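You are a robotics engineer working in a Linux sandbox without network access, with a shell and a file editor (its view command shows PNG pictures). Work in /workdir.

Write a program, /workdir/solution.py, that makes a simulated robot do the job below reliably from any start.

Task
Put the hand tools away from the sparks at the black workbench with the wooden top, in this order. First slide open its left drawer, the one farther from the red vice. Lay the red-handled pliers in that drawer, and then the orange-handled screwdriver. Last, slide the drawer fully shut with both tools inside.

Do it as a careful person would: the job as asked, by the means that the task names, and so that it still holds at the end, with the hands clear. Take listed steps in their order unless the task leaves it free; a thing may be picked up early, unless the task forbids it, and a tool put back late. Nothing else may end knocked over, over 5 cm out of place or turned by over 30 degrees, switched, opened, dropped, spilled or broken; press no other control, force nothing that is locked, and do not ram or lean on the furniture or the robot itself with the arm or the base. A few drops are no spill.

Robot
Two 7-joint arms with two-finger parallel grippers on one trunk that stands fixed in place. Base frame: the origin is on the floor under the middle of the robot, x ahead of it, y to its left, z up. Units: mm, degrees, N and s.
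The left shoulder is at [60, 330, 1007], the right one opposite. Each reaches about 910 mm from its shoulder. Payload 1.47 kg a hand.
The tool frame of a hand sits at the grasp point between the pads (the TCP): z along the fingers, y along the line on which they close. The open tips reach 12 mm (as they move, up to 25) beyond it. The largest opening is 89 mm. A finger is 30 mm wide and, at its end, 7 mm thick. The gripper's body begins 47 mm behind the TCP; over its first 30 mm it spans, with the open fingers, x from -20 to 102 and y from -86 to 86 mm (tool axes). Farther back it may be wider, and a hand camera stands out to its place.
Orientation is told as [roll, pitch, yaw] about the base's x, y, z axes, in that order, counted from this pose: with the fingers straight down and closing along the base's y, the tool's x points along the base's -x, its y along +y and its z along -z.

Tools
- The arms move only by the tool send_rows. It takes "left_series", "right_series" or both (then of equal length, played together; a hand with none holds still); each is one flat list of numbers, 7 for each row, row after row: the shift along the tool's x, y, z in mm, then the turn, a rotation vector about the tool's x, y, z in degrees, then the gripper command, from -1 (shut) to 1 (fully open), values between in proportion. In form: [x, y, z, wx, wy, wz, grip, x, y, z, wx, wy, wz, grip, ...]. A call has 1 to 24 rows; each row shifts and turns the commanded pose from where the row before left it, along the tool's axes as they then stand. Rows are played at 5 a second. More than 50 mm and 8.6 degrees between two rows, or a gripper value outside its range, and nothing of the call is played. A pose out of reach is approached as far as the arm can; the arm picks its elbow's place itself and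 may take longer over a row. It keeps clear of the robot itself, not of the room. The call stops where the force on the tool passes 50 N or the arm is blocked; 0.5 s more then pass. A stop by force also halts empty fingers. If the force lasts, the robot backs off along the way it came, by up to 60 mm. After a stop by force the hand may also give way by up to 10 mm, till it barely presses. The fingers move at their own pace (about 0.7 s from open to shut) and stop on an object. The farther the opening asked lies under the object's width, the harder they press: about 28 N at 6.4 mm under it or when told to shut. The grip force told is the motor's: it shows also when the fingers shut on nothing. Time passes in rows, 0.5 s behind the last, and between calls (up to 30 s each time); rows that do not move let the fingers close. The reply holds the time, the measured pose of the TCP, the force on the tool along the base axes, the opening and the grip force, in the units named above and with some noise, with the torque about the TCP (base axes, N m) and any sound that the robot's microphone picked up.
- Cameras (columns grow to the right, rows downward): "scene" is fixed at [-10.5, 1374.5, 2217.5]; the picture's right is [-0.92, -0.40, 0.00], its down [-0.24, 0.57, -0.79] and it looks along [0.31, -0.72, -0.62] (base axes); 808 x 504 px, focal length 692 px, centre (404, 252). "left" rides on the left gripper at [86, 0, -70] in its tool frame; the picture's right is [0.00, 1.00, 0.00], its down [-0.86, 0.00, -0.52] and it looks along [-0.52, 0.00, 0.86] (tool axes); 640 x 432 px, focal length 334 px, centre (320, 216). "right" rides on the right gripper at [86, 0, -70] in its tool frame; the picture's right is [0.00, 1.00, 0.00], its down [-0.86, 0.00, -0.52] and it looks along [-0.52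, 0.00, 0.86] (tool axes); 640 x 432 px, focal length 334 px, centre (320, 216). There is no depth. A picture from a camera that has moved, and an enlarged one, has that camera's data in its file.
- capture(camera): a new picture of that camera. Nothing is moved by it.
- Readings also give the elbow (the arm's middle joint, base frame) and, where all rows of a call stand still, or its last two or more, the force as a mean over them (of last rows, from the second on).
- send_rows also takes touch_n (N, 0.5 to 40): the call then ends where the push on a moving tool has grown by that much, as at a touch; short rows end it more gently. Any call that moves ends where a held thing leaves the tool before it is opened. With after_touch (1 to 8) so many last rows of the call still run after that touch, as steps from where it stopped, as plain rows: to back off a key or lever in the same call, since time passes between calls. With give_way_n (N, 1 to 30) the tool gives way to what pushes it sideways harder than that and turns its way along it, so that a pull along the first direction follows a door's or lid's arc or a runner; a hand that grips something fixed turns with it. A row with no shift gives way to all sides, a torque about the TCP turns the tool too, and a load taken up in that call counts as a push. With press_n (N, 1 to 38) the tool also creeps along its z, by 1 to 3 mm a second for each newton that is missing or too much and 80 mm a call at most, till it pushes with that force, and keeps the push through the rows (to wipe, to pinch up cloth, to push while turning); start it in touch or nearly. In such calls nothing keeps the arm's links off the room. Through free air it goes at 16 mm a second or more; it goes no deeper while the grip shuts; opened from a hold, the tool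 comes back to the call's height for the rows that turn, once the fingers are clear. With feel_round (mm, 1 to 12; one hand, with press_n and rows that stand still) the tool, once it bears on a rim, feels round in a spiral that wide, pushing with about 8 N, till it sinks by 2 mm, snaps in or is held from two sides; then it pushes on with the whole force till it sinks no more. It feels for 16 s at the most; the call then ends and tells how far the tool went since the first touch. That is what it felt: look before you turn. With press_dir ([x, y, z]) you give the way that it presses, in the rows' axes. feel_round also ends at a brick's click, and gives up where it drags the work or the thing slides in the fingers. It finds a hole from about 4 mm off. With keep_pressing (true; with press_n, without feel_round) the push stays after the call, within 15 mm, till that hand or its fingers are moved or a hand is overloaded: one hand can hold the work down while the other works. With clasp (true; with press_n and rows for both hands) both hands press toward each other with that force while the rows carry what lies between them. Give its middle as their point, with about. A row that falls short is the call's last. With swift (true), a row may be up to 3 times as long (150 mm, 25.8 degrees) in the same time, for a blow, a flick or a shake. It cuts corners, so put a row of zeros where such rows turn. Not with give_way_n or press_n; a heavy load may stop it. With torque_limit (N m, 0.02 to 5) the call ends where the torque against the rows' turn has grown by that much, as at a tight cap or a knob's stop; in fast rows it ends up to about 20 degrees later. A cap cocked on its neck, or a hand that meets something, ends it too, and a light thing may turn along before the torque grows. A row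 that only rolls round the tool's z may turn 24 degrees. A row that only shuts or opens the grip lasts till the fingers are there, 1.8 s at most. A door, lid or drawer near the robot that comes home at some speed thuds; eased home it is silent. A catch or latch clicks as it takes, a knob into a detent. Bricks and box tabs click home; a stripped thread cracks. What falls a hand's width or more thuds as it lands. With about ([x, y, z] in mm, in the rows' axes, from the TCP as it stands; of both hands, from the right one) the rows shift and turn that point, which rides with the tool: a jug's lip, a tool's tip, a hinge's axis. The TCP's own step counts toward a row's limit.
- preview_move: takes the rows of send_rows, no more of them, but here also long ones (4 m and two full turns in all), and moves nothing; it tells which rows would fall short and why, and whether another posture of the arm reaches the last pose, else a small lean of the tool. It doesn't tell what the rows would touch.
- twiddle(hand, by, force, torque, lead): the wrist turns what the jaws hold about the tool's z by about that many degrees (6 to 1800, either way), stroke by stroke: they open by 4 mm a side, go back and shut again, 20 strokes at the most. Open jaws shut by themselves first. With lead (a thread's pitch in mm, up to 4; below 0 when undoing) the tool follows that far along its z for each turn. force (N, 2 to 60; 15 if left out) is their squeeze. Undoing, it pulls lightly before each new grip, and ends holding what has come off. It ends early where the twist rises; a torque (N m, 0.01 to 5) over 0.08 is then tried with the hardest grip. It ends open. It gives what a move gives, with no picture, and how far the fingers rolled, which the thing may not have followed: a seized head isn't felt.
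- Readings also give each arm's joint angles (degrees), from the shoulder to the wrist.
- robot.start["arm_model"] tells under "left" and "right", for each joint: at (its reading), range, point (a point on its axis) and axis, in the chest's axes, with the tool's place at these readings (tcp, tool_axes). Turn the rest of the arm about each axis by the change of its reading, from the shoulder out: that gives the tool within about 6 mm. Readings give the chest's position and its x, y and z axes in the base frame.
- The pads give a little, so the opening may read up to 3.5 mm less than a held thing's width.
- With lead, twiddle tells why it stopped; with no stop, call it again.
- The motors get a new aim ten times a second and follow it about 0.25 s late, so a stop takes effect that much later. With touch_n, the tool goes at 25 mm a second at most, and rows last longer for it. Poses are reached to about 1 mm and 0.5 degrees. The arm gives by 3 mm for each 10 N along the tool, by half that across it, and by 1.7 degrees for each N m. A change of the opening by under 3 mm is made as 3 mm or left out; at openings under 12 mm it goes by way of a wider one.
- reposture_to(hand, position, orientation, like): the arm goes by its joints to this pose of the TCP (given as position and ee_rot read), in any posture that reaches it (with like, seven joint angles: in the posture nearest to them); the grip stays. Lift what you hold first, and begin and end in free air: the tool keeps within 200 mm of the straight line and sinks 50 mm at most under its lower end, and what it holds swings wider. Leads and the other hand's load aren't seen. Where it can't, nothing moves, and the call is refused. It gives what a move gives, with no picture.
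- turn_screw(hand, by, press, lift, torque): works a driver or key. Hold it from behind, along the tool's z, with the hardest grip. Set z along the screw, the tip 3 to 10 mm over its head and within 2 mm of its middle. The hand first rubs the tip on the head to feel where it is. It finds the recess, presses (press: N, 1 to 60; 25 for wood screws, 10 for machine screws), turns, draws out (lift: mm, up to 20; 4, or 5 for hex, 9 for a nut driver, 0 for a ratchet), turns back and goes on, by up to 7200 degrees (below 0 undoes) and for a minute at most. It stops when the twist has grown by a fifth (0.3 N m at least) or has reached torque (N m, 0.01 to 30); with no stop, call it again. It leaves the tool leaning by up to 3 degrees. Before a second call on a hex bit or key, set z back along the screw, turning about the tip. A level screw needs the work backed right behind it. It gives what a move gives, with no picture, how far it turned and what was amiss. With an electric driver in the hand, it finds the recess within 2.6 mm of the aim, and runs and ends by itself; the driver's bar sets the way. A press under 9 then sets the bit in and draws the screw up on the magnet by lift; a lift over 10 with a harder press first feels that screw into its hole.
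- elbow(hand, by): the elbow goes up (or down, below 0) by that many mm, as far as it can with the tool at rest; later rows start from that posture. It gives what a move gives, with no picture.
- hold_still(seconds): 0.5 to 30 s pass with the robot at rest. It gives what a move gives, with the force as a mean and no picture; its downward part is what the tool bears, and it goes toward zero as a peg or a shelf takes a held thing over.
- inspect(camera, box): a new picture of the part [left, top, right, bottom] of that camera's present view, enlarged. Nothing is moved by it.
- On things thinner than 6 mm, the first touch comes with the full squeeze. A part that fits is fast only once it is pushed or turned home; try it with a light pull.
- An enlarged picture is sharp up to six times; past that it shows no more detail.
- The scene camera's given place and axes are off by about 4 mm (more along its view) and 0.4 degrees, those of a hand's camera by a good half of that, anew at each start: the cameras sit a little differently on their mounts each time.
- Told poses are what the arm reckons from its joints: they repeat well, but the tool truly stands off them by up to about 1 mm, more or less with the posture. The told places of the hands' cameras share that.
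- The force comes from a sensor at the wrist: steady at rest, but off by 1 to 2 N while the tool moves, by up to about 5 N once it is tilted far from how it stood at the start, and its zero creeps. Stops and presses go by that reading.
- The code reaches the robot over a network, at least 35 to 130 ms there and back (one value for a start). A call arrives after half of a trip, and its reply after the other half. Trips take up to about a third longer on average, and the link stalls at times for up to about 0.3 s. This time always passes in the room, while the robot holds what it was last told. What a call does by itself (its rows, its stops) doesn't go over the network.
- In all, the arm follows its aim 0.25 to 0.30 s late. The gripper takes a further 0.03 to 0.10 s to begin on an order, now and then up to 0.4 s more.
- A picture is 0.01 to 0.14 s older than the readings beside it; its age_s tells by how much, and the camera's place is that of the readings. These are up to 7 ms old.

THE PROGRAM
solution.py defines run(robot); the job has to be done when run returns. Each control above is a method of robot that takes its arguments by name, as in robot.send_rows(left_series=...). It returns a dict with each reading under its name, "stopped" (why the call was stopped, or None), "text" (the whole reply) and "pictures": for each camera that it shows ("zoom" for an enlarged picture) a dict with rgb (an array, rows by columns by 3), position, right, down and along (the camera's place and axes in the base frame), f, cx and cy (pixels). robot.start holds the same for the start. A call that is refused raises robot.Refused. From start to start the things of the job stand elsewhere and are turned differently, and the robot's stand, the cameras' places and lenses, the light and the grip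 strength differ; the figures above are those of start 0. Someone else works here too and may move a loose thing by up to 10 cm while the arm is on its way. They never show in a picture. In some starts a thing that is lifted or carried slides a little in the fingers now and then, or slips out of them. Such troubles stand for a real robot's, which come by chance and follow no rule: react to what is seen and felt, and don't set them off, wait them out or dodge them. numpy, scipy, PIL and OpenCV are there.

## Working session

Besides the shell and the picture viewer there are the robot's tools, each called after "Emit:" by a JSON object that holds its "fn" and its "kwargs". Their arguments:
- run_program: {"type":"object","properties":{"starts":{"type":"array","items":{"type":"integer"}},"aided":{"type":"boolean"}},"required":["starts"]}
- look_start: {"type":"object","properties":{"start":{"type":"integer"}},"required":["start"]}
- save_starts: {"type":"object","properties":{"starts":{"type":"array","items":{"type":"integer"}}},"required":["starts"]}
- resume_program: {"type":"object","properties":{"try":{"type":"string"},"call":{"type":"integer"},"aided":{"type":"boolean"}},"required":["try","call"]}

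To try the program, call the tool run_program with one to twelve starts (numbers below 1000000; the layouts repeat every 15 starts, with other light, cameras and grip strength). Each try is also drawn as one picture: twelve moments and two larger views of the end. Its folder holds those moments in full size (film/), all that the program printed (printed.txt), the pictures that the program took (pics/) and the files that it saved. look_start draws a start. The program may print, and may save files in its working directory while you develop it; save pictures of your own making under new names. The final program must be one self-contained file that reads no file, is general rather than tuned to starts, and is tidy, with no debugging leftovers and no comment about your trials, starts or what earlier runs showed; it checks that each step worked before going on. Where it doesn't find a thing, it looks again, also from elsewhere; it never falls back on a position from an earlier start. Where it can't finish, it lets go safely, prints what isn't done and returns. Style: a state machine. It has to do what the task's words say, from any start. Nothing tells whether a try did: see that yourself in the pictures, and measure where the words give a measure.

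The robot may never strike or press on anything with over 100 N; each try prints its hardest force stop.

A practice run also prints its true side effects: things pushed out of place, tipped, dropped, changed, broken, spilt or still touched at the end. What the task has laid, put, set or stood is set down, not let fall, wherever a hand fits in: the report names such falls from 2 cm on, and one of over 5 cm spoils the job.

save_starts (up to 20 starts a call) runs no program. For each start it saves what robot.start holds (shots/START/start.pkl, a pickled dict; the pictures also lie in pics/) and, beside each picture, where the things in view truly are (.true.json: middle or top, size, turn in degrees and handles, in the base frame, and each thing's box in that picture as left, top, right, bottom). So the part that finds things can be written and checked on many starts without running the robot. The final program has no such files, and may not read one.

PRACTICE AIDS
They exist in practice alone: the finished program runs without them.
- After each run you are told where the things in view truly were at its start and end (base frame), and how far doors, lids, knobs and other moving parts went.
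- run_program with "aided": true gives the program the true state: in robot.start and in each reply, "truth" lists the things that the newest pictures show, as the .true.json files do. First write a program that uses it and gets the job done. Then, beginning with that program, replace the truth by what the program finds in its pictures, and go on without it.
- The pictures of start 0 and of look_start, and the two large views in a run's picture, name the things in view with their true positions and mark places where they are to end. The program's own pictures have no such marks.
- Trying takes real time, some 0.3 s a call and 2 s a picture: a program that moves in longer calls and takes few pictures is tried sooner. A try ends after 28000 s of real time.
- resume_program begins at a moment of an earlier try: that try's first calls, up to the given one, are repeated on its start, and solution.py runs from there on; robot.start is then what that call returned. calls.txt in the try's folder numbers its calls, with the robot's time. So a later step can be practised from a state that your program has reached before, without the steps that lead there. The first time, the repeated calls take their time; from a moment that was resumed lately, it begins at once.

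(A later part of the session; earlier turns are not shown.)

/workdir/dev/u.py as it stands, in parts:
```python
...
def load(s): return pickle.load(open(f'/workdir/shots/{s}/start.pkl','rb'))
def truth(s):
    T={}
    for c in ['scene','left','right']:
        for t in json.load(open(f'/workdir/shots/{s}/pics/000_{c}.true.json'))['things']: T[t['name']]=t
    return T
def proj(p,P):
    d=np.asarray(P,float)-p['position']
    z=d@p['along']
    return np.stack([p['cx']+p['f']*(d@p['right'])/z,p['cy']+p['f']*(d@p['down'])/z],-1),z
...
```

View /workdir/pics/o.png

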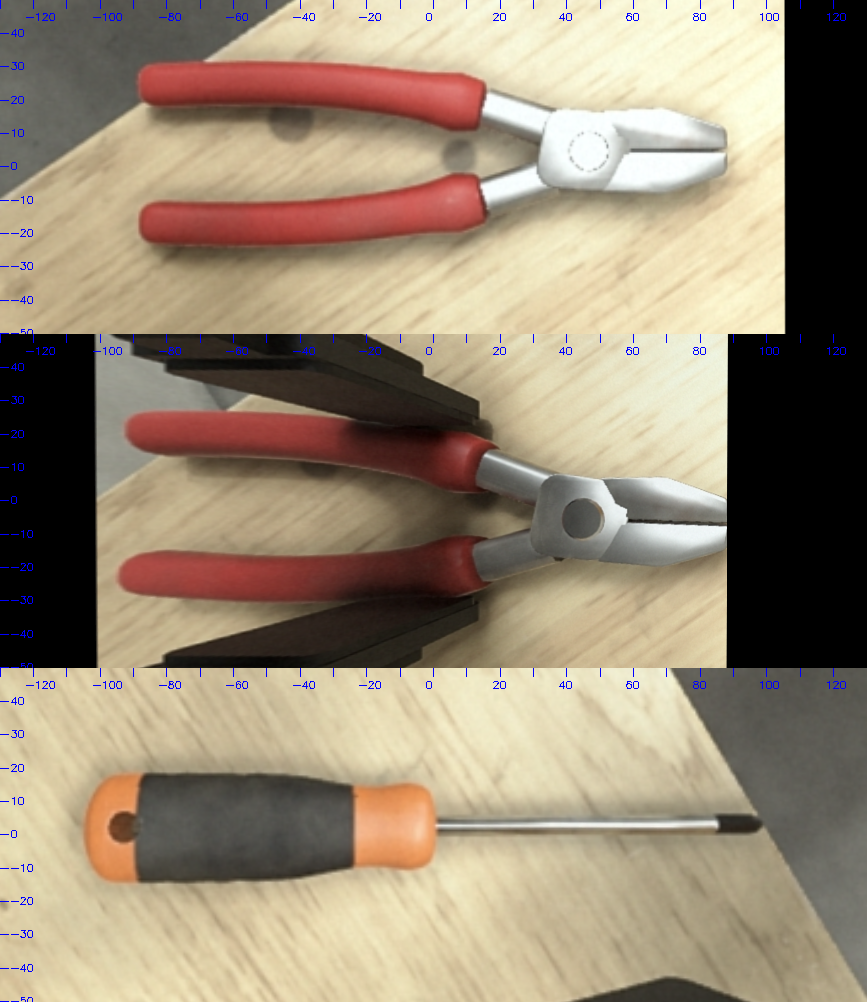

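```bash
cd /workdir; head -3 runs/004_start0/printed.txt; cat > dev/c1.py <<'E'
from u import *
def bench(s):
    t=truth(s)['left workbench drawer']; inw=-np.array(t['axis']); inw/=np.linalg.norm(inw); left=np.cross([0,0,1],inw)
    return np.array(t['handles'][0])*[1,1,0]-14*inw,inw,left
if __name__=='__main__':
  for s in range(0,20,1):
    d=load(s); O,a,b=bench(s); row=[]
    for c,p in d['pictures'].items():
        I,J=np.meshgrid(np.arange(20,630,10.),np.arange(-1000,400,10.))
        P=O+I[...,None]*a+J[...,None]*b+[0,0,900]
        uv,z=proj(p,P); h,w=p['rgb'].shape[:2]
        ok=(uv[...,0]>0)&(uv[...,0]<w)&(uv[...,1]>0)&(uv[...,1]<h)
        im=cv2.GaussianBlur(p['rgb'].astype('f4'),(0,0),1.5)+8
        px=im[uv[ok][:,1].astype(int),uv[ok][:,0].astype(int)]; px=px[px.mean(1)>60]
        W=np.log(im[...,0]/im[...,2]); wood=np.log(px[:,0]/px[:,2])
        row.append(f"{c[0]}: L{np.median(px[:,1]):.0f} u{np.median(np.log(px[:,0]/px[:,1])):.2f} w{np.percentile(wood,25):.2f}/{np.median(wood):.2f} ref{np.percentile(W,15):.2f}/{np.percentile(W,30):.2f}")
    print(s,' | '.join(row))
E
cd dev; python3 c1.py
```

```text
like [-23.1  22.4  10.2  66.6  14.9  84.4 -70.4]
[660.2, -420.6, 1120.2] [-0.1, 20.1, -124.0] [-22.7, 22.6, 9.6, 66.3, 15.3, 84.6, -70.6] 2.6 None
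move right [ 700 -390 1020] err [ 0.   0.7 -0.1] 0.1 q [-18.9  27.5  10.2  75.6  14.5  69.7 -70.4] F [0.1, 0.0, 0.1] open 88.8 None []
0 s: L183 u0.11 w0.32/0.34 ref0.09/0.10 | r: L213 u0.06 w0.21/0.25 ref0.07/0.08 | l: L221 u0.10 w0.27/0.30 ref0.12/0.14
1 s: L185 u0.08 w0.26/0.27 ref-0.00/0.04 | r: L242 u0.05 w0.14/0.21 ref0.05/0.05 | l: L227 u0.06 w0.21/0.24 ref0.06/0.07
2 s: L158 u0.14 w0.31/0.34 ref0.04/0.09 | r: L173 u0.11 w0.28/0.29 ref0.06/0.11 | l: L191 u0.09 w0.26/0.27 ref0.03/0.05
3 s: L183 u0.08 w0.27/0.30 ref-0.00/0.05 | r: L188 u0.09 w0.29/0.31 ref0.08/0.10 | l: L189 u0.08 w0.28/0.29 ref0.06/0.07
4 s: L150 u0.06 w0.23/0.25 ref-0.06/-0.00 | r: L185 u0.07 w0.23/0.25 ref0.01/0.05 | l: L231 u0.07 w0.19/0.24 ref0.03/0.05
5 s: L164 u0.10 w0.27/0.29 ref-0.00/0.05 | r: L195 u0.11 w0.29/0.31 ref0.08/0.09 | l: L209 u0.10 w0.27/0.29 ref0.07/0.08
6 s: L162 u0.12 w0.28/0.31 ref-0.00/0.05 | r: L187 u0.07 w0.20/0.21 ref-0.03/-0.01 | l: L220 u0.09 w0.24/0.25 ref0.01/0.02
7 s: L136 u0.15 w0.36/0.38 ref0.04/0.12 | r: L186 u0.15 w0.32/0.33 ref0.10/0.14 | l: L182 u0.21 w0.44/0.45 ref0.23/0.25
8 s: L193 u0.10 w0.22/0.24 ref-0.02/-0.00 | r: L192 u0.10 w0.25/0.26 ref0.02/0.07 | l: L197 u0.06 w0.18/0.19 ref-0.04/-0.03
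9 s: L133 u0.12 w0.31/0.33 ref-0.00/0.05 | r: L206 u0.10 w0.27/0.29 ref0.07/0.08 | l: L214 u0.09 w0.26/0.28 ref0.06/0.07
10 s: L171 u0.08 w0.32/0.33 ref0.04/0.09 | r: L228 u0.06 w0.20/0.27 ref0.06/0.07 | l: L205 u0.05 w0.27/0.29 ref0.07/0.08
11 s: L158 u0.10 w0.29/0.31 ref-0.01/0.05 | r: L185 u0.12 w0.32/0.33 ref0.10/0.12 | l: L181 u0.09 w0.26/0.27 ref0.04/0.06
12 s: L194 u0.11 w0.35/0.36 ref0.09/0.14 | r: L209 u0.10 w0.32/0.34 ref0.12/0.13 | l: L186 u0.09 w0.30/0.32 ref0.10/0.11
13 s: L158 u0.07 w0.21/0.24 ref-0.03/-0.00 | r: L207 u0.02 w0.13/0.15 ref-0.09/-0.08 | l: L205 u0.04 w0.18/0.19 ref-0.04/-0.03
14 s: L151 u0.11 w0.28/0.31 ref0.00/0.06 | r: L205 u0.10 w0.24/0.28 ref0.10/0.11 | l: L249 u0.04 w0.21/0.25 ref0.17/0.18
15 s: L150 u0.14 w0.36/0.39 ref0.10/0.14 | r: L228 u0.06 w0.20/0.24 ref0.05/0.06 | l: L241 u0.06 w0.19/0.23 ref0.07/0.08
16 s: L225 u0.04 w0.21/0.23 ref-0.01/0.02 | r: L226 u0.03 w0.15/0.19 ref-0.00/0.01 | l: L214 u0.06 w0.20/0.22 ref0.04/0.05
17 s: L117 u0.09 w0.27/0.30 ref-0.00/0.04 | r: L239 u0.05 w0.19/0.22 ref-0.01/0.05 | l: L209 u0.06 w0.22/0.23 ref0.00/0.02
18 s: L160 u0.14 w0.36/0.39 ref0.08/0.15 | r: L178 u0.11 w0.30/0.32 ref0.10/0.13 | l: L233 u0.10 w0.28/0.32 ref0.13/0.14
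19 s: L148 u0.15 w0.32/0.41 ref0.10/0.17 | r: L201 u0.11 w0.32/0.34 ref0.12/0.13 | l: L180 u0.06 w0.25/0.26 ref0.04/0.05
```

```bash
mkdir -p /workdir/src; cd /workdir/src; cat > a_head.py <<'E'
"""Open the workbench's left drawer, lay the pliers and then the screwdriver in it, and shut it.

Lengths are in mm, angles in degrees, forces in N. The bench's own axes have their origin on the
floor under the top's front edge, at the left drawer's middle: x into the bench, y to its left.
"""
import itertools
from collections import namedtuple

import cv2
import numpy as np
from scipy.spatial.transform import Rotation

UP = np.array([0.0, 0.0, 1.0])

# The make of the bench, in its own axes.
TOP_Z, UNDERSIDE_Z = 900.0, 866.0
TOP_DEPTH, LEFT_END, RIGHT_END = 650.0, 420.0, -1080.0
FRONT_X, FRONT_THICKNESS = 51.0, 18.0
DRAWER_HALF, DRAWER_INNER_HALF = 312.0, 280.0
DRAWER_FLOOR_Z, DRAWER_RIM_Z = 747.0, 858.0
BAR_X, BAR_Z = 15.0, 799.5


class Trouble(Exception):
    """A step did not work; the state machine decides what comes next."""


# ---------------------------------------------------------------- geometry

Pose = namedtuple("Pose", "p R")


def turn(axis, degrees):
    """The matrix of a turn about a unit axis."""
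    x, y, z = axis
    cross = np.array([[0.0, -z, y], [z, 0.0, -x], [-y, x, 0.0]])
    angle = np.radians(degrees)
    return np.eye(3) + np.sin(angle) * cross + (1.0 - np.cos(angle)) * cross @ cross


def heading(yaw):
    return np.array([np.cos(np.radians(yaw)), np.sin(np.radians(yaw)), 0.0])


def bearing(vector):
    return float(np.degrees(np.arctan2(vector[1], vector[0])))


def wrap(degrees):
    return (degrees + 180.0) % 360.0 - 180.0


def ramp(value, low, high):
    return np.clip((value - low) / (high - low), 0.0, 1.0)


def shifted(pose, shift):
    return Pose(pose.p + shift, pose.R)


def hand_down(yaw, pitch=0.0, roll=0.0):
    """Fingers down with the camera towards yaw; pitch swings the fingers towards the camera's side."""
    return turn(UP, yaw) @ turn((1, 0, 0), roll) @ turn((0, 1, 0), -pitch) @ np.diag([1.0, -1.0, -1.0])


def between(start, poses, step, swing):
    """Poses along straight legs from start through the given ones, at most step and swing apart."""
    result = []
    for end in poses:
        spin = Rotation.from_matrix(start.R.T @ end.R).as_rotvec()
        count = max(1, int(np.ceil(max(np.linalg.norm(end.p - start.p) / step,
                                       np.degrees(np.linalg.norm(spin)) / swing))))
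        for part in np.arange(1, count + 1) / count:
            result.append(Pose(start.p + part * (end.p - start.p),
                               start.R @ Rotation.from_rotvec(part * spin).as_matrix()))
        start = end
    return result


class Place(namedtuple("Place", "x y z yaw")):
    """Upright axes in the base frame: where a thing lies and how it is turned."""

    def to_base(self, points):
        return np.asarray(points, float) @ turn(UP, self.yaw).T + self[:3]

    def to_local(self, points):
        return (np.asarray(points, float) - self[:3]) @ turn(UP, self.yaw)

    @property
    def p(self):
        return np.array(self[:3])
E
cat > b_arm.py <<'E'


# ---------------------------------------------------------------- the arms

def tip_reach(opening):
    """How far the finger tips stand beyond the TCP; they swing forward as they shut."""
    return 25.0 - 55.0 * (1.0 - np.sqrt(1.0 - ((opening / 2 - 8.7) / 55.0) ** 2))


def finger_balls(opening):
    return np.array([[x, side * (opening / 2 + 4), tip_reach(opening) - back, 11]
                     for side in (-1, 1) for x in (-6, 6) for back in (10, 35)])


def hand_balls(opening):
    knuckle = 52 + 0.26 * opening
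    return np.array([[0, knuckle, -58, 13], [0, -knuckle, -58, 13], [0, 22, -72, 28], [0, -22, -72, 28],
                     [0, 15, -115, 42], [0, -15, -115, 42], [-50, 0, -112, 30], [88, 0, -72, 22],
                     [55, 0, -105, 15], [0, 0, -170, 44], [0, 0, -240, 48]])


class Arm:
    """Kinematics of one arm and its outline as balls (x, y, z, radius)."""

    def __init__(self, start, name):
        model = start["arm_model"][name]
        chest, chest_axes = np.array(start["chest position"]), np.array(start["chest axes"])
        self.name = name
        self.zero = np.array(model["at"])
        self.low, self.high = np.array(model["range"]).T
        self.points = np.array(model["point"]) @ chest_axes + chest
        self.axes = np.array(model["axis"]) @ chest_axes
        self.axes /= np.linalg.norm(self.axes, axis=1, keepdims=True)
        self.tool = Pose(np.array(model["tcp"]) @ chest_axes + chest, (np.array(model["tool_axes"]) @ chest_axes).T)
        self.shoulder = self.points[0]
        self.sense = np.sign(self.axes[0, 2])
        self.side = np.sign(self.shoulder[1])

    def forward(self, joints):
        """The tool's pose, and a point on each joint's axis and that axis."""
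        R, shift = np.eye(3), np.zeros(3)
        points, axes = np.empty((7, 3)), np.empty((7, 3))
        for i in range(7):
            points[i], axes[i] = R @ self.points[i] + shift, R @ self.axes[i]
            R = R @ turn(self.axes[i], joints[i] - self.zero[i])
            shift = points[i] - R @ self.points[i]
        return Pose(R @ self.tool.p + shift, R @ self.tool.R), points, axes

    def solve(self, pose, joints, rounds=12):
        """The least change of the joints that reaches the pose, or None."""
        for _ in range(rounds):
            now, points, axes = self.forward(joints)
            error = np.r_[pose.p - now.p, 200 * Rotation.from_matrix(pose.R @ now.R.T).as_rotvec()]
            if np.linalg.norm(error) < 0.5:
                return joints
            jacobian = np.vstack([np.cross(axes, now.p - points).T, 200 * axes.T])
            change = np.degrees(jacobian.T @ np.linalg.solve(jacobian @ jacobian.T + 60 * np.eye(6), error))
            joints = np.clip(joints + change * min(1.0, 25 / np.abs(change).max()), self.low, self.high)
        return None

    def comfortable(self, joints):
        """Away from the joints' ends, the elbow up and not stretched straight."""
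        return (np.all(joints > self.low + 7) and np.all(joints < self.high - 7)
                and joints[3] > 38 and abs(joints[2]) < 100)

    def postures(self, pose):
        """Comfortable sets of joint angles for a pose."""
        wrist = pose.p - 247 * pose.R[:, 2] - self.shoulder
        found = []
        if np.linalg.norm(wrist) > 725:
            return found
        for twist in (0, 110, -110):
            seed = np.array([self.sense * bearing(wrist), 0, 0, 110, twist, 60, 0.0])
            now, _, axes = self.forward(seed)
            seed[6] = np.clip(np.degrees(np.arctan2(np.cross(now.R[:, 0], pose.R[:, 0]) @ axes[6],
                                                    now.R[:, 0] @ pose.R[:, 0])), -150, 150)
            joints = self.solve(pose, seed, rounds=30)
            if joints is not None and self.comfortable(joints):
                if all(np.abs(joints - other).max() > 40 for other in found):
                    found.append(joints)
        return found

    def outline(self, joints, opening):
        """Balls round the fingers, round the hand and wrist, round the forearm and round the upper arm."""
        pose, points, axes = self.forward(joints)

        def riding(balls):
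            return np.c_[balls[:, :3] @ pose.R.T + pose.p, balls[:, 3]]

        wrist = [[*(points[4] + offset * axes[5]), 52] for offset in (-40, 40)]
        back = -self.sense * axes[4]
        forearm = [[*(points[4] + length * back), 60] for length in (85, 170, 255)] + [[*points[3], 90]]
        upper = [[*(points[1] + part * (points[2] - points[1])), 75] for part in (0.35, 0.7)]
        return (riding(finger_balls(opening)), np.vstack([riding(hand_balls(opening)), wrist]),
                np.array(forearm), np.array(upper))

    def post(self):
        """Balls round the part of the arm that only turns on the spot."""
        return np.array([[*(self.shoulder - drop * UP), radius] for drop, radius in ((0, 115), (100, 85), (200, 65))])
E
cat > c_vision.py <<'E'


# ---------------------------------------------------------------- seeing

def patch(xs, ys, z=0.0):
    return np.array([[x, y, z] for x in xs for y in ys], float)


def mirrored(points):
    points = np.array(points, float)
    return np.vstack([points, points * [1, -1, 1]])


def colour_ratios(rgb):
    """How much redder than green, and greener than blue, each pixel is."""
    level = np.log(rgb + 8.0)
    return level[..., 0] - level[..., 1], level[..., 1] - level[..., 2]


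def colour_cast(picture):
    """A camera's tint, taken from the greyest large part of a picture of the room."""
    rgb = cv2.GaussianBlur(picture["rgb"].astype(np.float32), (0, 0), 2)
    u, v = colour_ratios(rgb[(rgb.min(axis=2) > 50) & (rgb.max(axis=2) < 245)])
    grey = (u + v > np.percentile(u + v, 5)) & (u + v < np.percentile(u + v, 30))
    return float(np.median(u[grey])), float(np.median(v[grey]))


class View:
    """A picture as maps of how red, orange, wooden ... each pixel is; NaN where the robot hides the room."""

    def __init__(self, picture, cast, balls, hand=None):
        self.position = np.array(picture["position"], float)
        self.axes = np.array([picture["right"], picture["down"], picture["along"]], float)
        self.focal, self.centre = picture["f"], np.array([picture["cx"], picture["cy"]])
        rgb = cv2.GaussianBlur(picture["rgb"].astype(np.float32), (0, 0), 0.7)
        u, v = colour_ratios(rgb)
        u, v = u - cast[0], v - cast[1]
        light = np.log(rgb.mean(axis=2) + 20)
        lit = ramp(rgb[..., 0], 35, 60)
        warm = cv2.GaussianBlur(u + v, (0, 0), 1.2)
        glare = 0.1 * ramp(rgb[..., 0], 240, 253)
        around = cv2.medianBlur(np.ascontiguousarray(picture["rgb"]), 51).astype(np.float32)
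        self.maps = {
            "red": ramp(u - 0.8 * np.maximum(v, 0), 0.25, 0.45) * lit,
            "orange": ramp(u, 0.2, 0.33) * ramp(v, 0.18, 0.3) * lit,
            "dull": ramp(rgb.max(axis=2), 170, 120) * ramp(u + v, 0.3, 0.15),
            "wood": ramp(warm + glare, 0.11, 0.18) * ramp(warm, 0.6, 0.45) * ramp(rgb[..., 0], 60, 90),
            "odd": ramp(np.abs(np.log((rgb + 20) / (around + 20))).sum(axis=2)
                        + 3 * np.abs(v + cast[1] - colour_ratios(around)[1]), 0.3, 0.8),
            "glint": ramp(light - cv2.morphologyEx(light, cv2.MORPH_OPEN, np.ones((25, 25))), 0.25, 1.0),
            "light": light,
        }
        self.hidden = self._robot_mask(rgb.shape[:2], balls, hand)
        for name, values in self.maps.items():
            self.maps[name] = np.pad(np.where(self.hidden, np.nan, values).astype(np.float32), 1,
                                     constant_values=np.nan)

    def _robot_mask(self, shape, balls, hand):
        mask = np.zeros(shape, np.uint8)
        pixels, depths = self.project(balls[:, :3])
        for pixel, depth, ball in zip(pixels, depths, balls):
            if depth > 2 * ball[3]:
                radius = self.focal * ball[3] * np.linalg.norm(ball[:3] - self.position) / depth ** 2
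                cv2.circle(mask, tuple(int(c) for c in pixel), int(1.1 * radius), 1, -1)
        if hand is not None:
            pose, opening = hand
            inner, tip = opening / 2 - 2, tip_reach(opening) + 2
            blocks = [((-17, 17), (inner, inner + 13), (tip - 45, tip)),
                      ((-17, 17), (inner, inner + 24), (tip - 70, tip - 32))]
            for side, block in itertools.product((-1, 1), blocks):
                corners = np.array(list(itertools.product(*block))) * [1, side, 1]
                hull = cv2.convexHull(self.project(corners @ pose.R.T + pose.p)[0].astype(np.int32))
                cv2.fillConvexPoly(mask, hull, 1)
        return mask > 0

    def project(self, points):
        local = (points - self.position) @ self.axes.T
        depth = np.maximum(local[..., 2], 1e-3)
        return self.centre + self.focal * local[..., :2] / depth[..., None], depth

    def read(self, name, points):
        """A map's values where these points of the room show."""
        values = self.maps[name]
        pixels = self.project(points)[0] + 1
        return values[np.clip(pixels[..., 1], 0, values.shape[0] - 1).astype(int),
                      np.clip(pixels[..., 0], 0, values.shape[1] - 1).astype(int)]


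def mean_seen(values, least):
    """The mean of the last axis without its NaNs; if under the share least is seen, it fades to zero."""
    return np.nansum(values, axis=-1) / np.maximum(np.isfinite(values).sum(axis=-1), least * values.shape[-1])


def best_match(view, looks, around, reach, step, swing, notch):
    """Try a model (map, points, weight) on a grid of places round a guess; the best score and place."""
    offsets = np.arange(-reach, reach + step / 2, step)
    origins = patch(offsets, offsets) + around.p
    best = (-np.inf, around)
    for yaw in around.yaw + np.arange(-swing, swing + notch / 2, notch):
        R = turn(UP, yaw)
        scores = sum(weight * mean_seen(view.read(name, origins[:, None] + points @ R.T), 0.6)
                     for name, points, weight in looks)
        if scores.max() > best[0]:
            best = (scores.max(), Place(*origins[scores > scores.max() - 1e-3].mean(axis=0), wrap(yaw)))
    return best


Tool = namedtuple("Tool", "name colour area looks ends axis_height opening widths rolls")

_LEGS = [(-83, 20.5), (-72, 21), (-60, 21), (-48, 21), (-36, 20.3), (-24, 19.2), (-12, 17.8), (0, 16), (9, 15)]
PLIERS = Tool(
    name="pliers", colour="red", area=(500, 7000),
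    looks=[("red", mirrored([[x, y + dy, 0] for x, y in _LEGS for dy in (-3.5, 3.5)]), 1.0),
           ("red", mirrored([[x, y + dy, 0] for x, y in _LEGS for dy in (-11, 11)]), -0.6),
           ("red", mirrored(patch((-97, -92, 19, 24), (17, 21))), -0.3),
           ("odd", patch(range(36, 85, 8), (-5, 5)), 0.15),
           ("odd", patch(range(-157, -108, 8), (-5, 5)), -0.15)],
    ends=(-88, 88), axis_height=7.0, opening=76.0, widths=(40, 60), rolls=(0, -4, 4))
SCREWDRIVER = Tool(
    name="screwdriver", colour="orange", area=(80, 2500),
    looks=[("orange", patch((-47, -43, -39), (-10, -7, 7, 10), 5), 0.3),
           ("orange", patch((32, 37, 42, 47), (-8, -3, 3, 8), 5), 0.3),
           ("dull", patch(range(-30, 25, 6), (-11, 0, 11), 5), 0.35),
           ("orange", patch(range(-30, 25, 6), (0,), 10), -0.2),
           ("orange", mirrored([[-44, 20, 0], [-58, 5, 0], [58, 7, 0], [34, 17, 0], [40, 17, 0], [46, 17, 0]]), -0.3),
           ("odd", patch(range(60, 145, 8), (0,)), 0.15),
           ("odd", patch(range(-140, -55, 8), (0,)), -0.15)],
    ends=(-52, 151), axis_height=15.5, opening=60.0, widths=(22, 37), rolls=(0, -8, 8, -16, 16))

_BOW = [(0, 0), (0, 12), (1, 24), (2, 36), (4, 46), (9, 56), (20, 62), (32, 63)]
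HANDLE_LOOKS = [("glint", mirrored([[x + dx, y, 0] for x, y in _BOW for dx in (-2.5, 0, 2.5)]), 1.0),
                ("glint", mirrored([[x + dx, y, 0] for x, y in _BOW[:5] for dx in (-14, 14)]), -0.7),
                ("glint", mirrored(patch((0, 10, 20, 30), (80, 90))), -0.5)]


def refine_tool(view, tool, guess, reach):
    """Fit a tool near a guess, either way round."""
    _, rough = best_match(view, tool.looks, guess, reach, 5, 180, 8)
    middle = tool.looks[0][1].mean(axis=0) * [1, 0, 0] if tool is PLIERS else np.zeros(3)
    fits = []
    for start in (rough, Place(*rough.to_base(2 * middle), rough.yaw + 180)):
        _, place = best_match(view, tool.looks, start, 8, 2, 9, 3)
        fits.append(best_match(view, tool.looks, place, 2, 1, 3, 1))
    return max(fits)


def find_tool(view, tool, bench, xs, ys, surface):
    """Search a level area of the bench (ranges in its axes) for a tool; its score and place, or None."""
    step = 3
    xs, ys = np.arange(*xs, step), np.arange(*ys, step)
    cells = bench.to_base(np.stack(np.broadcast_arrays(xs[:, None], ys[None], surface + tool.axis_height), axis=-1))
    coloured = view.read(tool.colour, cells) > 0.5
    count, labels = cv2.connectedComponents(cv2.dilate(coloured.astype(np.uint8), np.ones((13, 13))))
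    blobs = [cells[coloured & (labels == label)] for label in range(1, count)]
    fits = [refine_tool(view, tool, Place(*blob.mean(axis=0), 0.0), 50)
            for blob in sorted(blobs, key=len, reverse=True)[:8]
            if tool.area[0] < len(blob) * step ** 2 < tool.area[1]]
    return max(fits) if fits and max(fits)[0] > 0.6 else None


def find_bench(views):
    """Fit the rectangle of the top to where all pictures show wood at its height; its score and the bench's axes."""
    step, half = 10, 2000
    line = np.arange(-half, half, step)
    cells = np.stack(np.broadcast_arrays(line[None], line[:, None], TOP_Z), axis=-1)
    wood = np.array([view.read("wood", cells) for view in views])
    seen = np.isfinite(wood).any(axis=0)
    evidence = (mean_seen(np.moveaxis(wood, 0, -1), 1e-3) + np.nan_to_num(wood, nan=1).min(axis=0) - 1) * seen
    depth, length = int(TOP_DEPTH / step), int((LEFT_END - RIGHT_END) / step)
    middle = half // step
    best = (-np.inf, None)
    for yaw in np.arange(-100, 100, 1.0):
        turned = cv2.warpAffine(evidence.astype(np.float32), cv2.getRotationMatrix2D((middle, middle), yaw, 1),
                                evidence.shape)
        inside = cv2.boxFilter(turned, -1, (depth, length), anchor=(0, 0), normalize=False)
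        border = cv2.boxFilter(turned, -1, (depth + 8, length + 8), anchor=(4, 4), normalize=False) - inside
        scores = (inside - border)[:-length, middle + 20:middle + 120] / (depth * length)
        row, column = np.unravel_index(scores.argmax(), scores.shape)
        if scores.max() > best[0]:
            corner = np.array([column + 20 - 0.5, row - middle - 0.5, 0]) * step
            best = (scores.max(), Place(*(turn(UP, yaw) @ (corner - [0, RIGHT_END, 0])), yaw))
    return best


def find_front_edge(view, bench):
    """Fit the line where the top's wooden edge ends above the black drawer front; the corrected axes or None."""
    xs, ys = np.arange(-60, 90, 0.5), np.arange(-450, LEFT_END - 40, 6.0)
    light = view.read("light", bench.to_base(np.stack(np.broadcast_arrays(xs[None], ys[:, None], UNDERSIDE_Z), -1)))
    light = cv2.blur(light, (3, 1))
    rise = np.nan_to_num(np.minimum(light[:, 32:] - light[:, :-32], light[:, 22:-10] - light[:, 10:-22]))
    rows = np.flatnonzero(rise.max(axis=1) > 0.6)
    if len(rows) < 25:
        return None
    edge = np.array([xs[16:-16][rise[row] > 0.8 * rise[row].max()].mean() for row in rows])
    ys = ys[rows]
    far = len(rows) // 2
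    slope = np.median((edge[far:] - edge[:-far]) / (ys[far:] - ys[:-far]))
    near = np.abs(edge - slope * ys - np.median(edge - slope * ys)) < 3
    if near.sum() < 25:
        return None
    slope, offset = np.polyfit(ys[near], edge[near], 1)
    return Place(*bench.to_base([offset, 0, 0]), bench.yaw - np.degrees(np.arctan(slope)))


def find_handle(view, bench, pulled, reach):
    """The handle's middle in the bench's axes, looked for round the drawer's supposed travel; or None."""
    guess = Place(*bench.to_base([BAR_X - pulled, 0, BAR_Z]), bench.yaw)
    score, place = best_match(view, HANDLE_LOOKS, guess, reach, 2, 0, 1)
    return bench.to_local(place.p) if score > 0.3 else None
E
cd ../dev; cat > v1.py <<'E'
import time,sys
from u import *
from c1 import bench as tb
exec(open('../src/a_head.py').read()+open('../src/b_arm.py').read()+open('../src/c_vision.py').read())
np.set_printoptions(precision=1,suppress=True,linewidth=170)
def views(d):
    arms={h:Arm(d,h) for h in ('left','right')}
    balls={h:np.vstack(a.outline(np.array(d[h+'_joint angles']),88)+(a.post(),)) for h,a in arms.items()}
    V={}
    for c,p in d['pictures'].items():
        if c=='scene': V[c]=View(p,colour_cast(p),np.vstack(list(balls.values())))
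        else: V[c]=View(p,colour_cast(p),balls['left' if c=='right' else 'right'],(arms[c].forward(np.array(d[c+'_joint angles']))[0],88.8))
    return V
if __name__=='__main__':
  ims=[]
  for s in range(20):
    d=load(s); V=views(d); O,a,b=tb(s); B=Place(*O,bearing(a)); T=truth(s)
    t=time.time(); sc,F=find_bench(list(V.values()))
    out=f"{s} bench {sc:.2f} {B.to_local(F.p)[:2]} {F.yaw-B.yaw:.0f} t{time.time()-t:.1f}"
    for tool,n,off in ((PLIERS,'pliers',[0,4,0]),(SCREWDRIVER,'cross screwdriver',[-52,2,0])):
        P=Place(*T[n]['centre'],T[n]['yaw']); P=Place(*P.to_base(off),P.yaw)
        for c,v in V.items():
            r=find_tool(v,tool,F,(-30,650),(-1080,440),900)
            out+=f" |{n[0]}{c[0]} "+('-' if r is None else f"{r[0]:.2f} {np.round(P.to_local(r[1].p)[:2]).astype(int)} {wrap(r[1].yaw-P.yaw):.0f}")
    print(out,f"t{time.time()-t:.1f}")
    if s in (1,7,14):
        row=[]
        for c in ('scene','left'):
            im=d['pictures'][c]['rgb'].copy(); w=V[c].maps['wood'][1:-1,1:-1]
            im[w>.5]=im[w>.5]*[.5,1,.5]; im[np.isnan(w)]=im[np.isnan(w)]*[.6,.6,.6]+[0,0,100]
            row.append(cv2.resize(im,(640,420)))
        ims.append(np.hstack(row))
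  Image.fromarray(np.vstack(ims)).save('/workdir/pics/o.png')
E
python3 v1.py
```

```text
0 bench 0.82 [-14.   6.] 0 t0.4 |ps 0.99 [-7 11] 1 |pr - |pl - |cs 0.89 [4 3] -3 |cr 0.74 [-3 -7] 5 |cl 0.62 [-14   1] -2 t1.5
1 bench 0.63 [-24. -14.] 0 t0.3 |ps 1.12 [2 0] -2 |pr - |pl - |cs 0.94 [  0 -13] -174 |cr 0.68 [ -8 -13] 2 |cl 0.69 [-6 -5] 1 t1.5
2 bench 0.76 [-69.4 -43.4] 6 t0.4 |ps 1.14 [9 0] 0 |pr 1.12 [-3 -1] -1 |pl - |cs 0.95 [ 1 -6] -5 |cr 0.77 [-23  -8] 1 |cl - t2.0
3 bench 0.80 [-31.9 -14. ] 3 t0.4 |ps 1.14 [10 15] -1 |pr - |pl - |cs 0.98 [3 8] 0 |cr - |cl 0.93 [ -6 -15] 169 t1.6
4 bench 0.55 [-14.   6.] 0 t0.3 |ps 1.04 [7 2] 0 |pr 1.07 [5 2] 1 |pl 1.01 [-7  0] 1 |cs 0.95 [ 5 10] 5 |cr 0.83 [ 2 -1] 6 |cl 0.60 [-10 -10] 2 t1.6
5 bench 0.58 [-24.   6.] 0 t0.4 |ps 1.15 [7 5] -2 |pr 1.14 [-4 -4] -1 |pl - |cs 0.92 [-5 -9] 2 |cr - |cl 0.81 [ 2 -8] -3 t1.5
6 bench 0.87 [-18.5 -30.8] 2 t0.3 |ps 1.10 [ 6 19] 2 |pr - |pl - |cs 1.01 [12 -4] -1 |cr 0.82 [-5 -4] -5 |cl - t1.2
7 bench 0.87 [-4.  6.] 0 t0.3 |ps 1.15 [ 0 -1] 1 |pr - |pl - |cs 1.04 [ 1 -5] 1 |cr 0.87 [-7 -3] 1 |cl - t1.5
8 bench 0.75 [-10.9 -32.9] 3 t0.4 |ps 0.86 [-20   4] -2 |pr 1.14 [-3  1] -1 |pl - |cs 0.80 [15 -1] -178 |cr 0.99 [1 0] -3 |cl 0.78 [-2 -3] 179 t1.7
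9 bench 0.83 [-25.6 -22.2] 2 t0.3 |ps 0.97 [ 1 -3] 5 |pr - |pl - |cs 0.98 [-4 -1] 0 |cr 0.89 [-2  9] -3 |cl - t1.0
10 bench 0.77 [ 6. 36.] 0 t0.3 |ps 1.14 [14 -5] -2 |pr - |pl - |cs 0.92 [-6 11] -2 |cr - |cl 0.82 [15 -2] -1 t1.3
11 bench 0.84 [-4. -4.] 0 t0.4 |ps 1.14 [-4  6] 0 |pr - |pl 0.78 [-5 -3] -1 |cs 0.97 [-7 -2] 0 |cr 0.96 [1 7] 0 |cl - t1.6
12 bench 0.52 [-11.   52.9] -3 t0.3 |ps 1.04 [-2 21] -1 |pr 1.06 [1 9] 1 |pl 0.66 [-20  13] 9 |cs - |cr - |cl 0.94 [ 1 15] -2 t1.6
13 bench 0.85 [-24.  26.] 0 t0.3 |ps 1.11 [9 8] -1 |pr 1.14 [-4  3] -1 |pl 1.15 [-4  7] -1 |cs 0.85 [ 6 -2] -4 |cr 0.89 [-8 -2] 2 |cl - t1.8
14 bench 0.73 [-26.5  16.9] 1 t0.5 |ps 1.09 [ 7 14] 1 |pr - |pl - |cs 0.93 [ -9 -16] -3 |cr 0.80 [  3 -13] -2 |cl - t1.8
15 bench 0.89 [ 6. 16.] 0 t0.6 |ps 0.99 [14  6] 1 |pr - |pl - |cs 0.94 [ -3 -12] -3 |cr 0.74 [-3  3] 4 |cl - t2.8
16 bench 0.58 [10.  71.9] -3 t0.5 |ps 1.09 [17 -1] -1 |pr - |pl - |cs 0.93 [-2 14] -175 |cr 0.86 [ 4 -3] -3 |cl 0.75 [1 1] 178 t2.7
17 bench 0.66 [-27.3 -12.6] 2 t0.3 |ps 1.15 [-4 17] 0 |pr 1.11 [-1  4] -1 |pl - |cs 0.97 [3 8] -4 |cr 0.78 [-11  -1] 2 |cl - t1.4
18 bench 0.84 [-24.1  36.1] 0 t0.3 |ps 1.14 [-22  -8] 1 |pr - |pl - |cs 0.88 [-18 -10] 0 |cr - |cl 0.82 [ -7 -18] 170 t1.7
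19 bench 0.58 [-26.2   3.4] 1 t0.3 |ps 0.71 [-2 -4] 6 |pr 1.06 [4 3] 2 |pl 1.01 [0 9] 0 |cs 0.80 [  3 -14] -3 |cr 0.86 [13  6] 2 |cl 0.78 [-7  1] 1 t1.6
```

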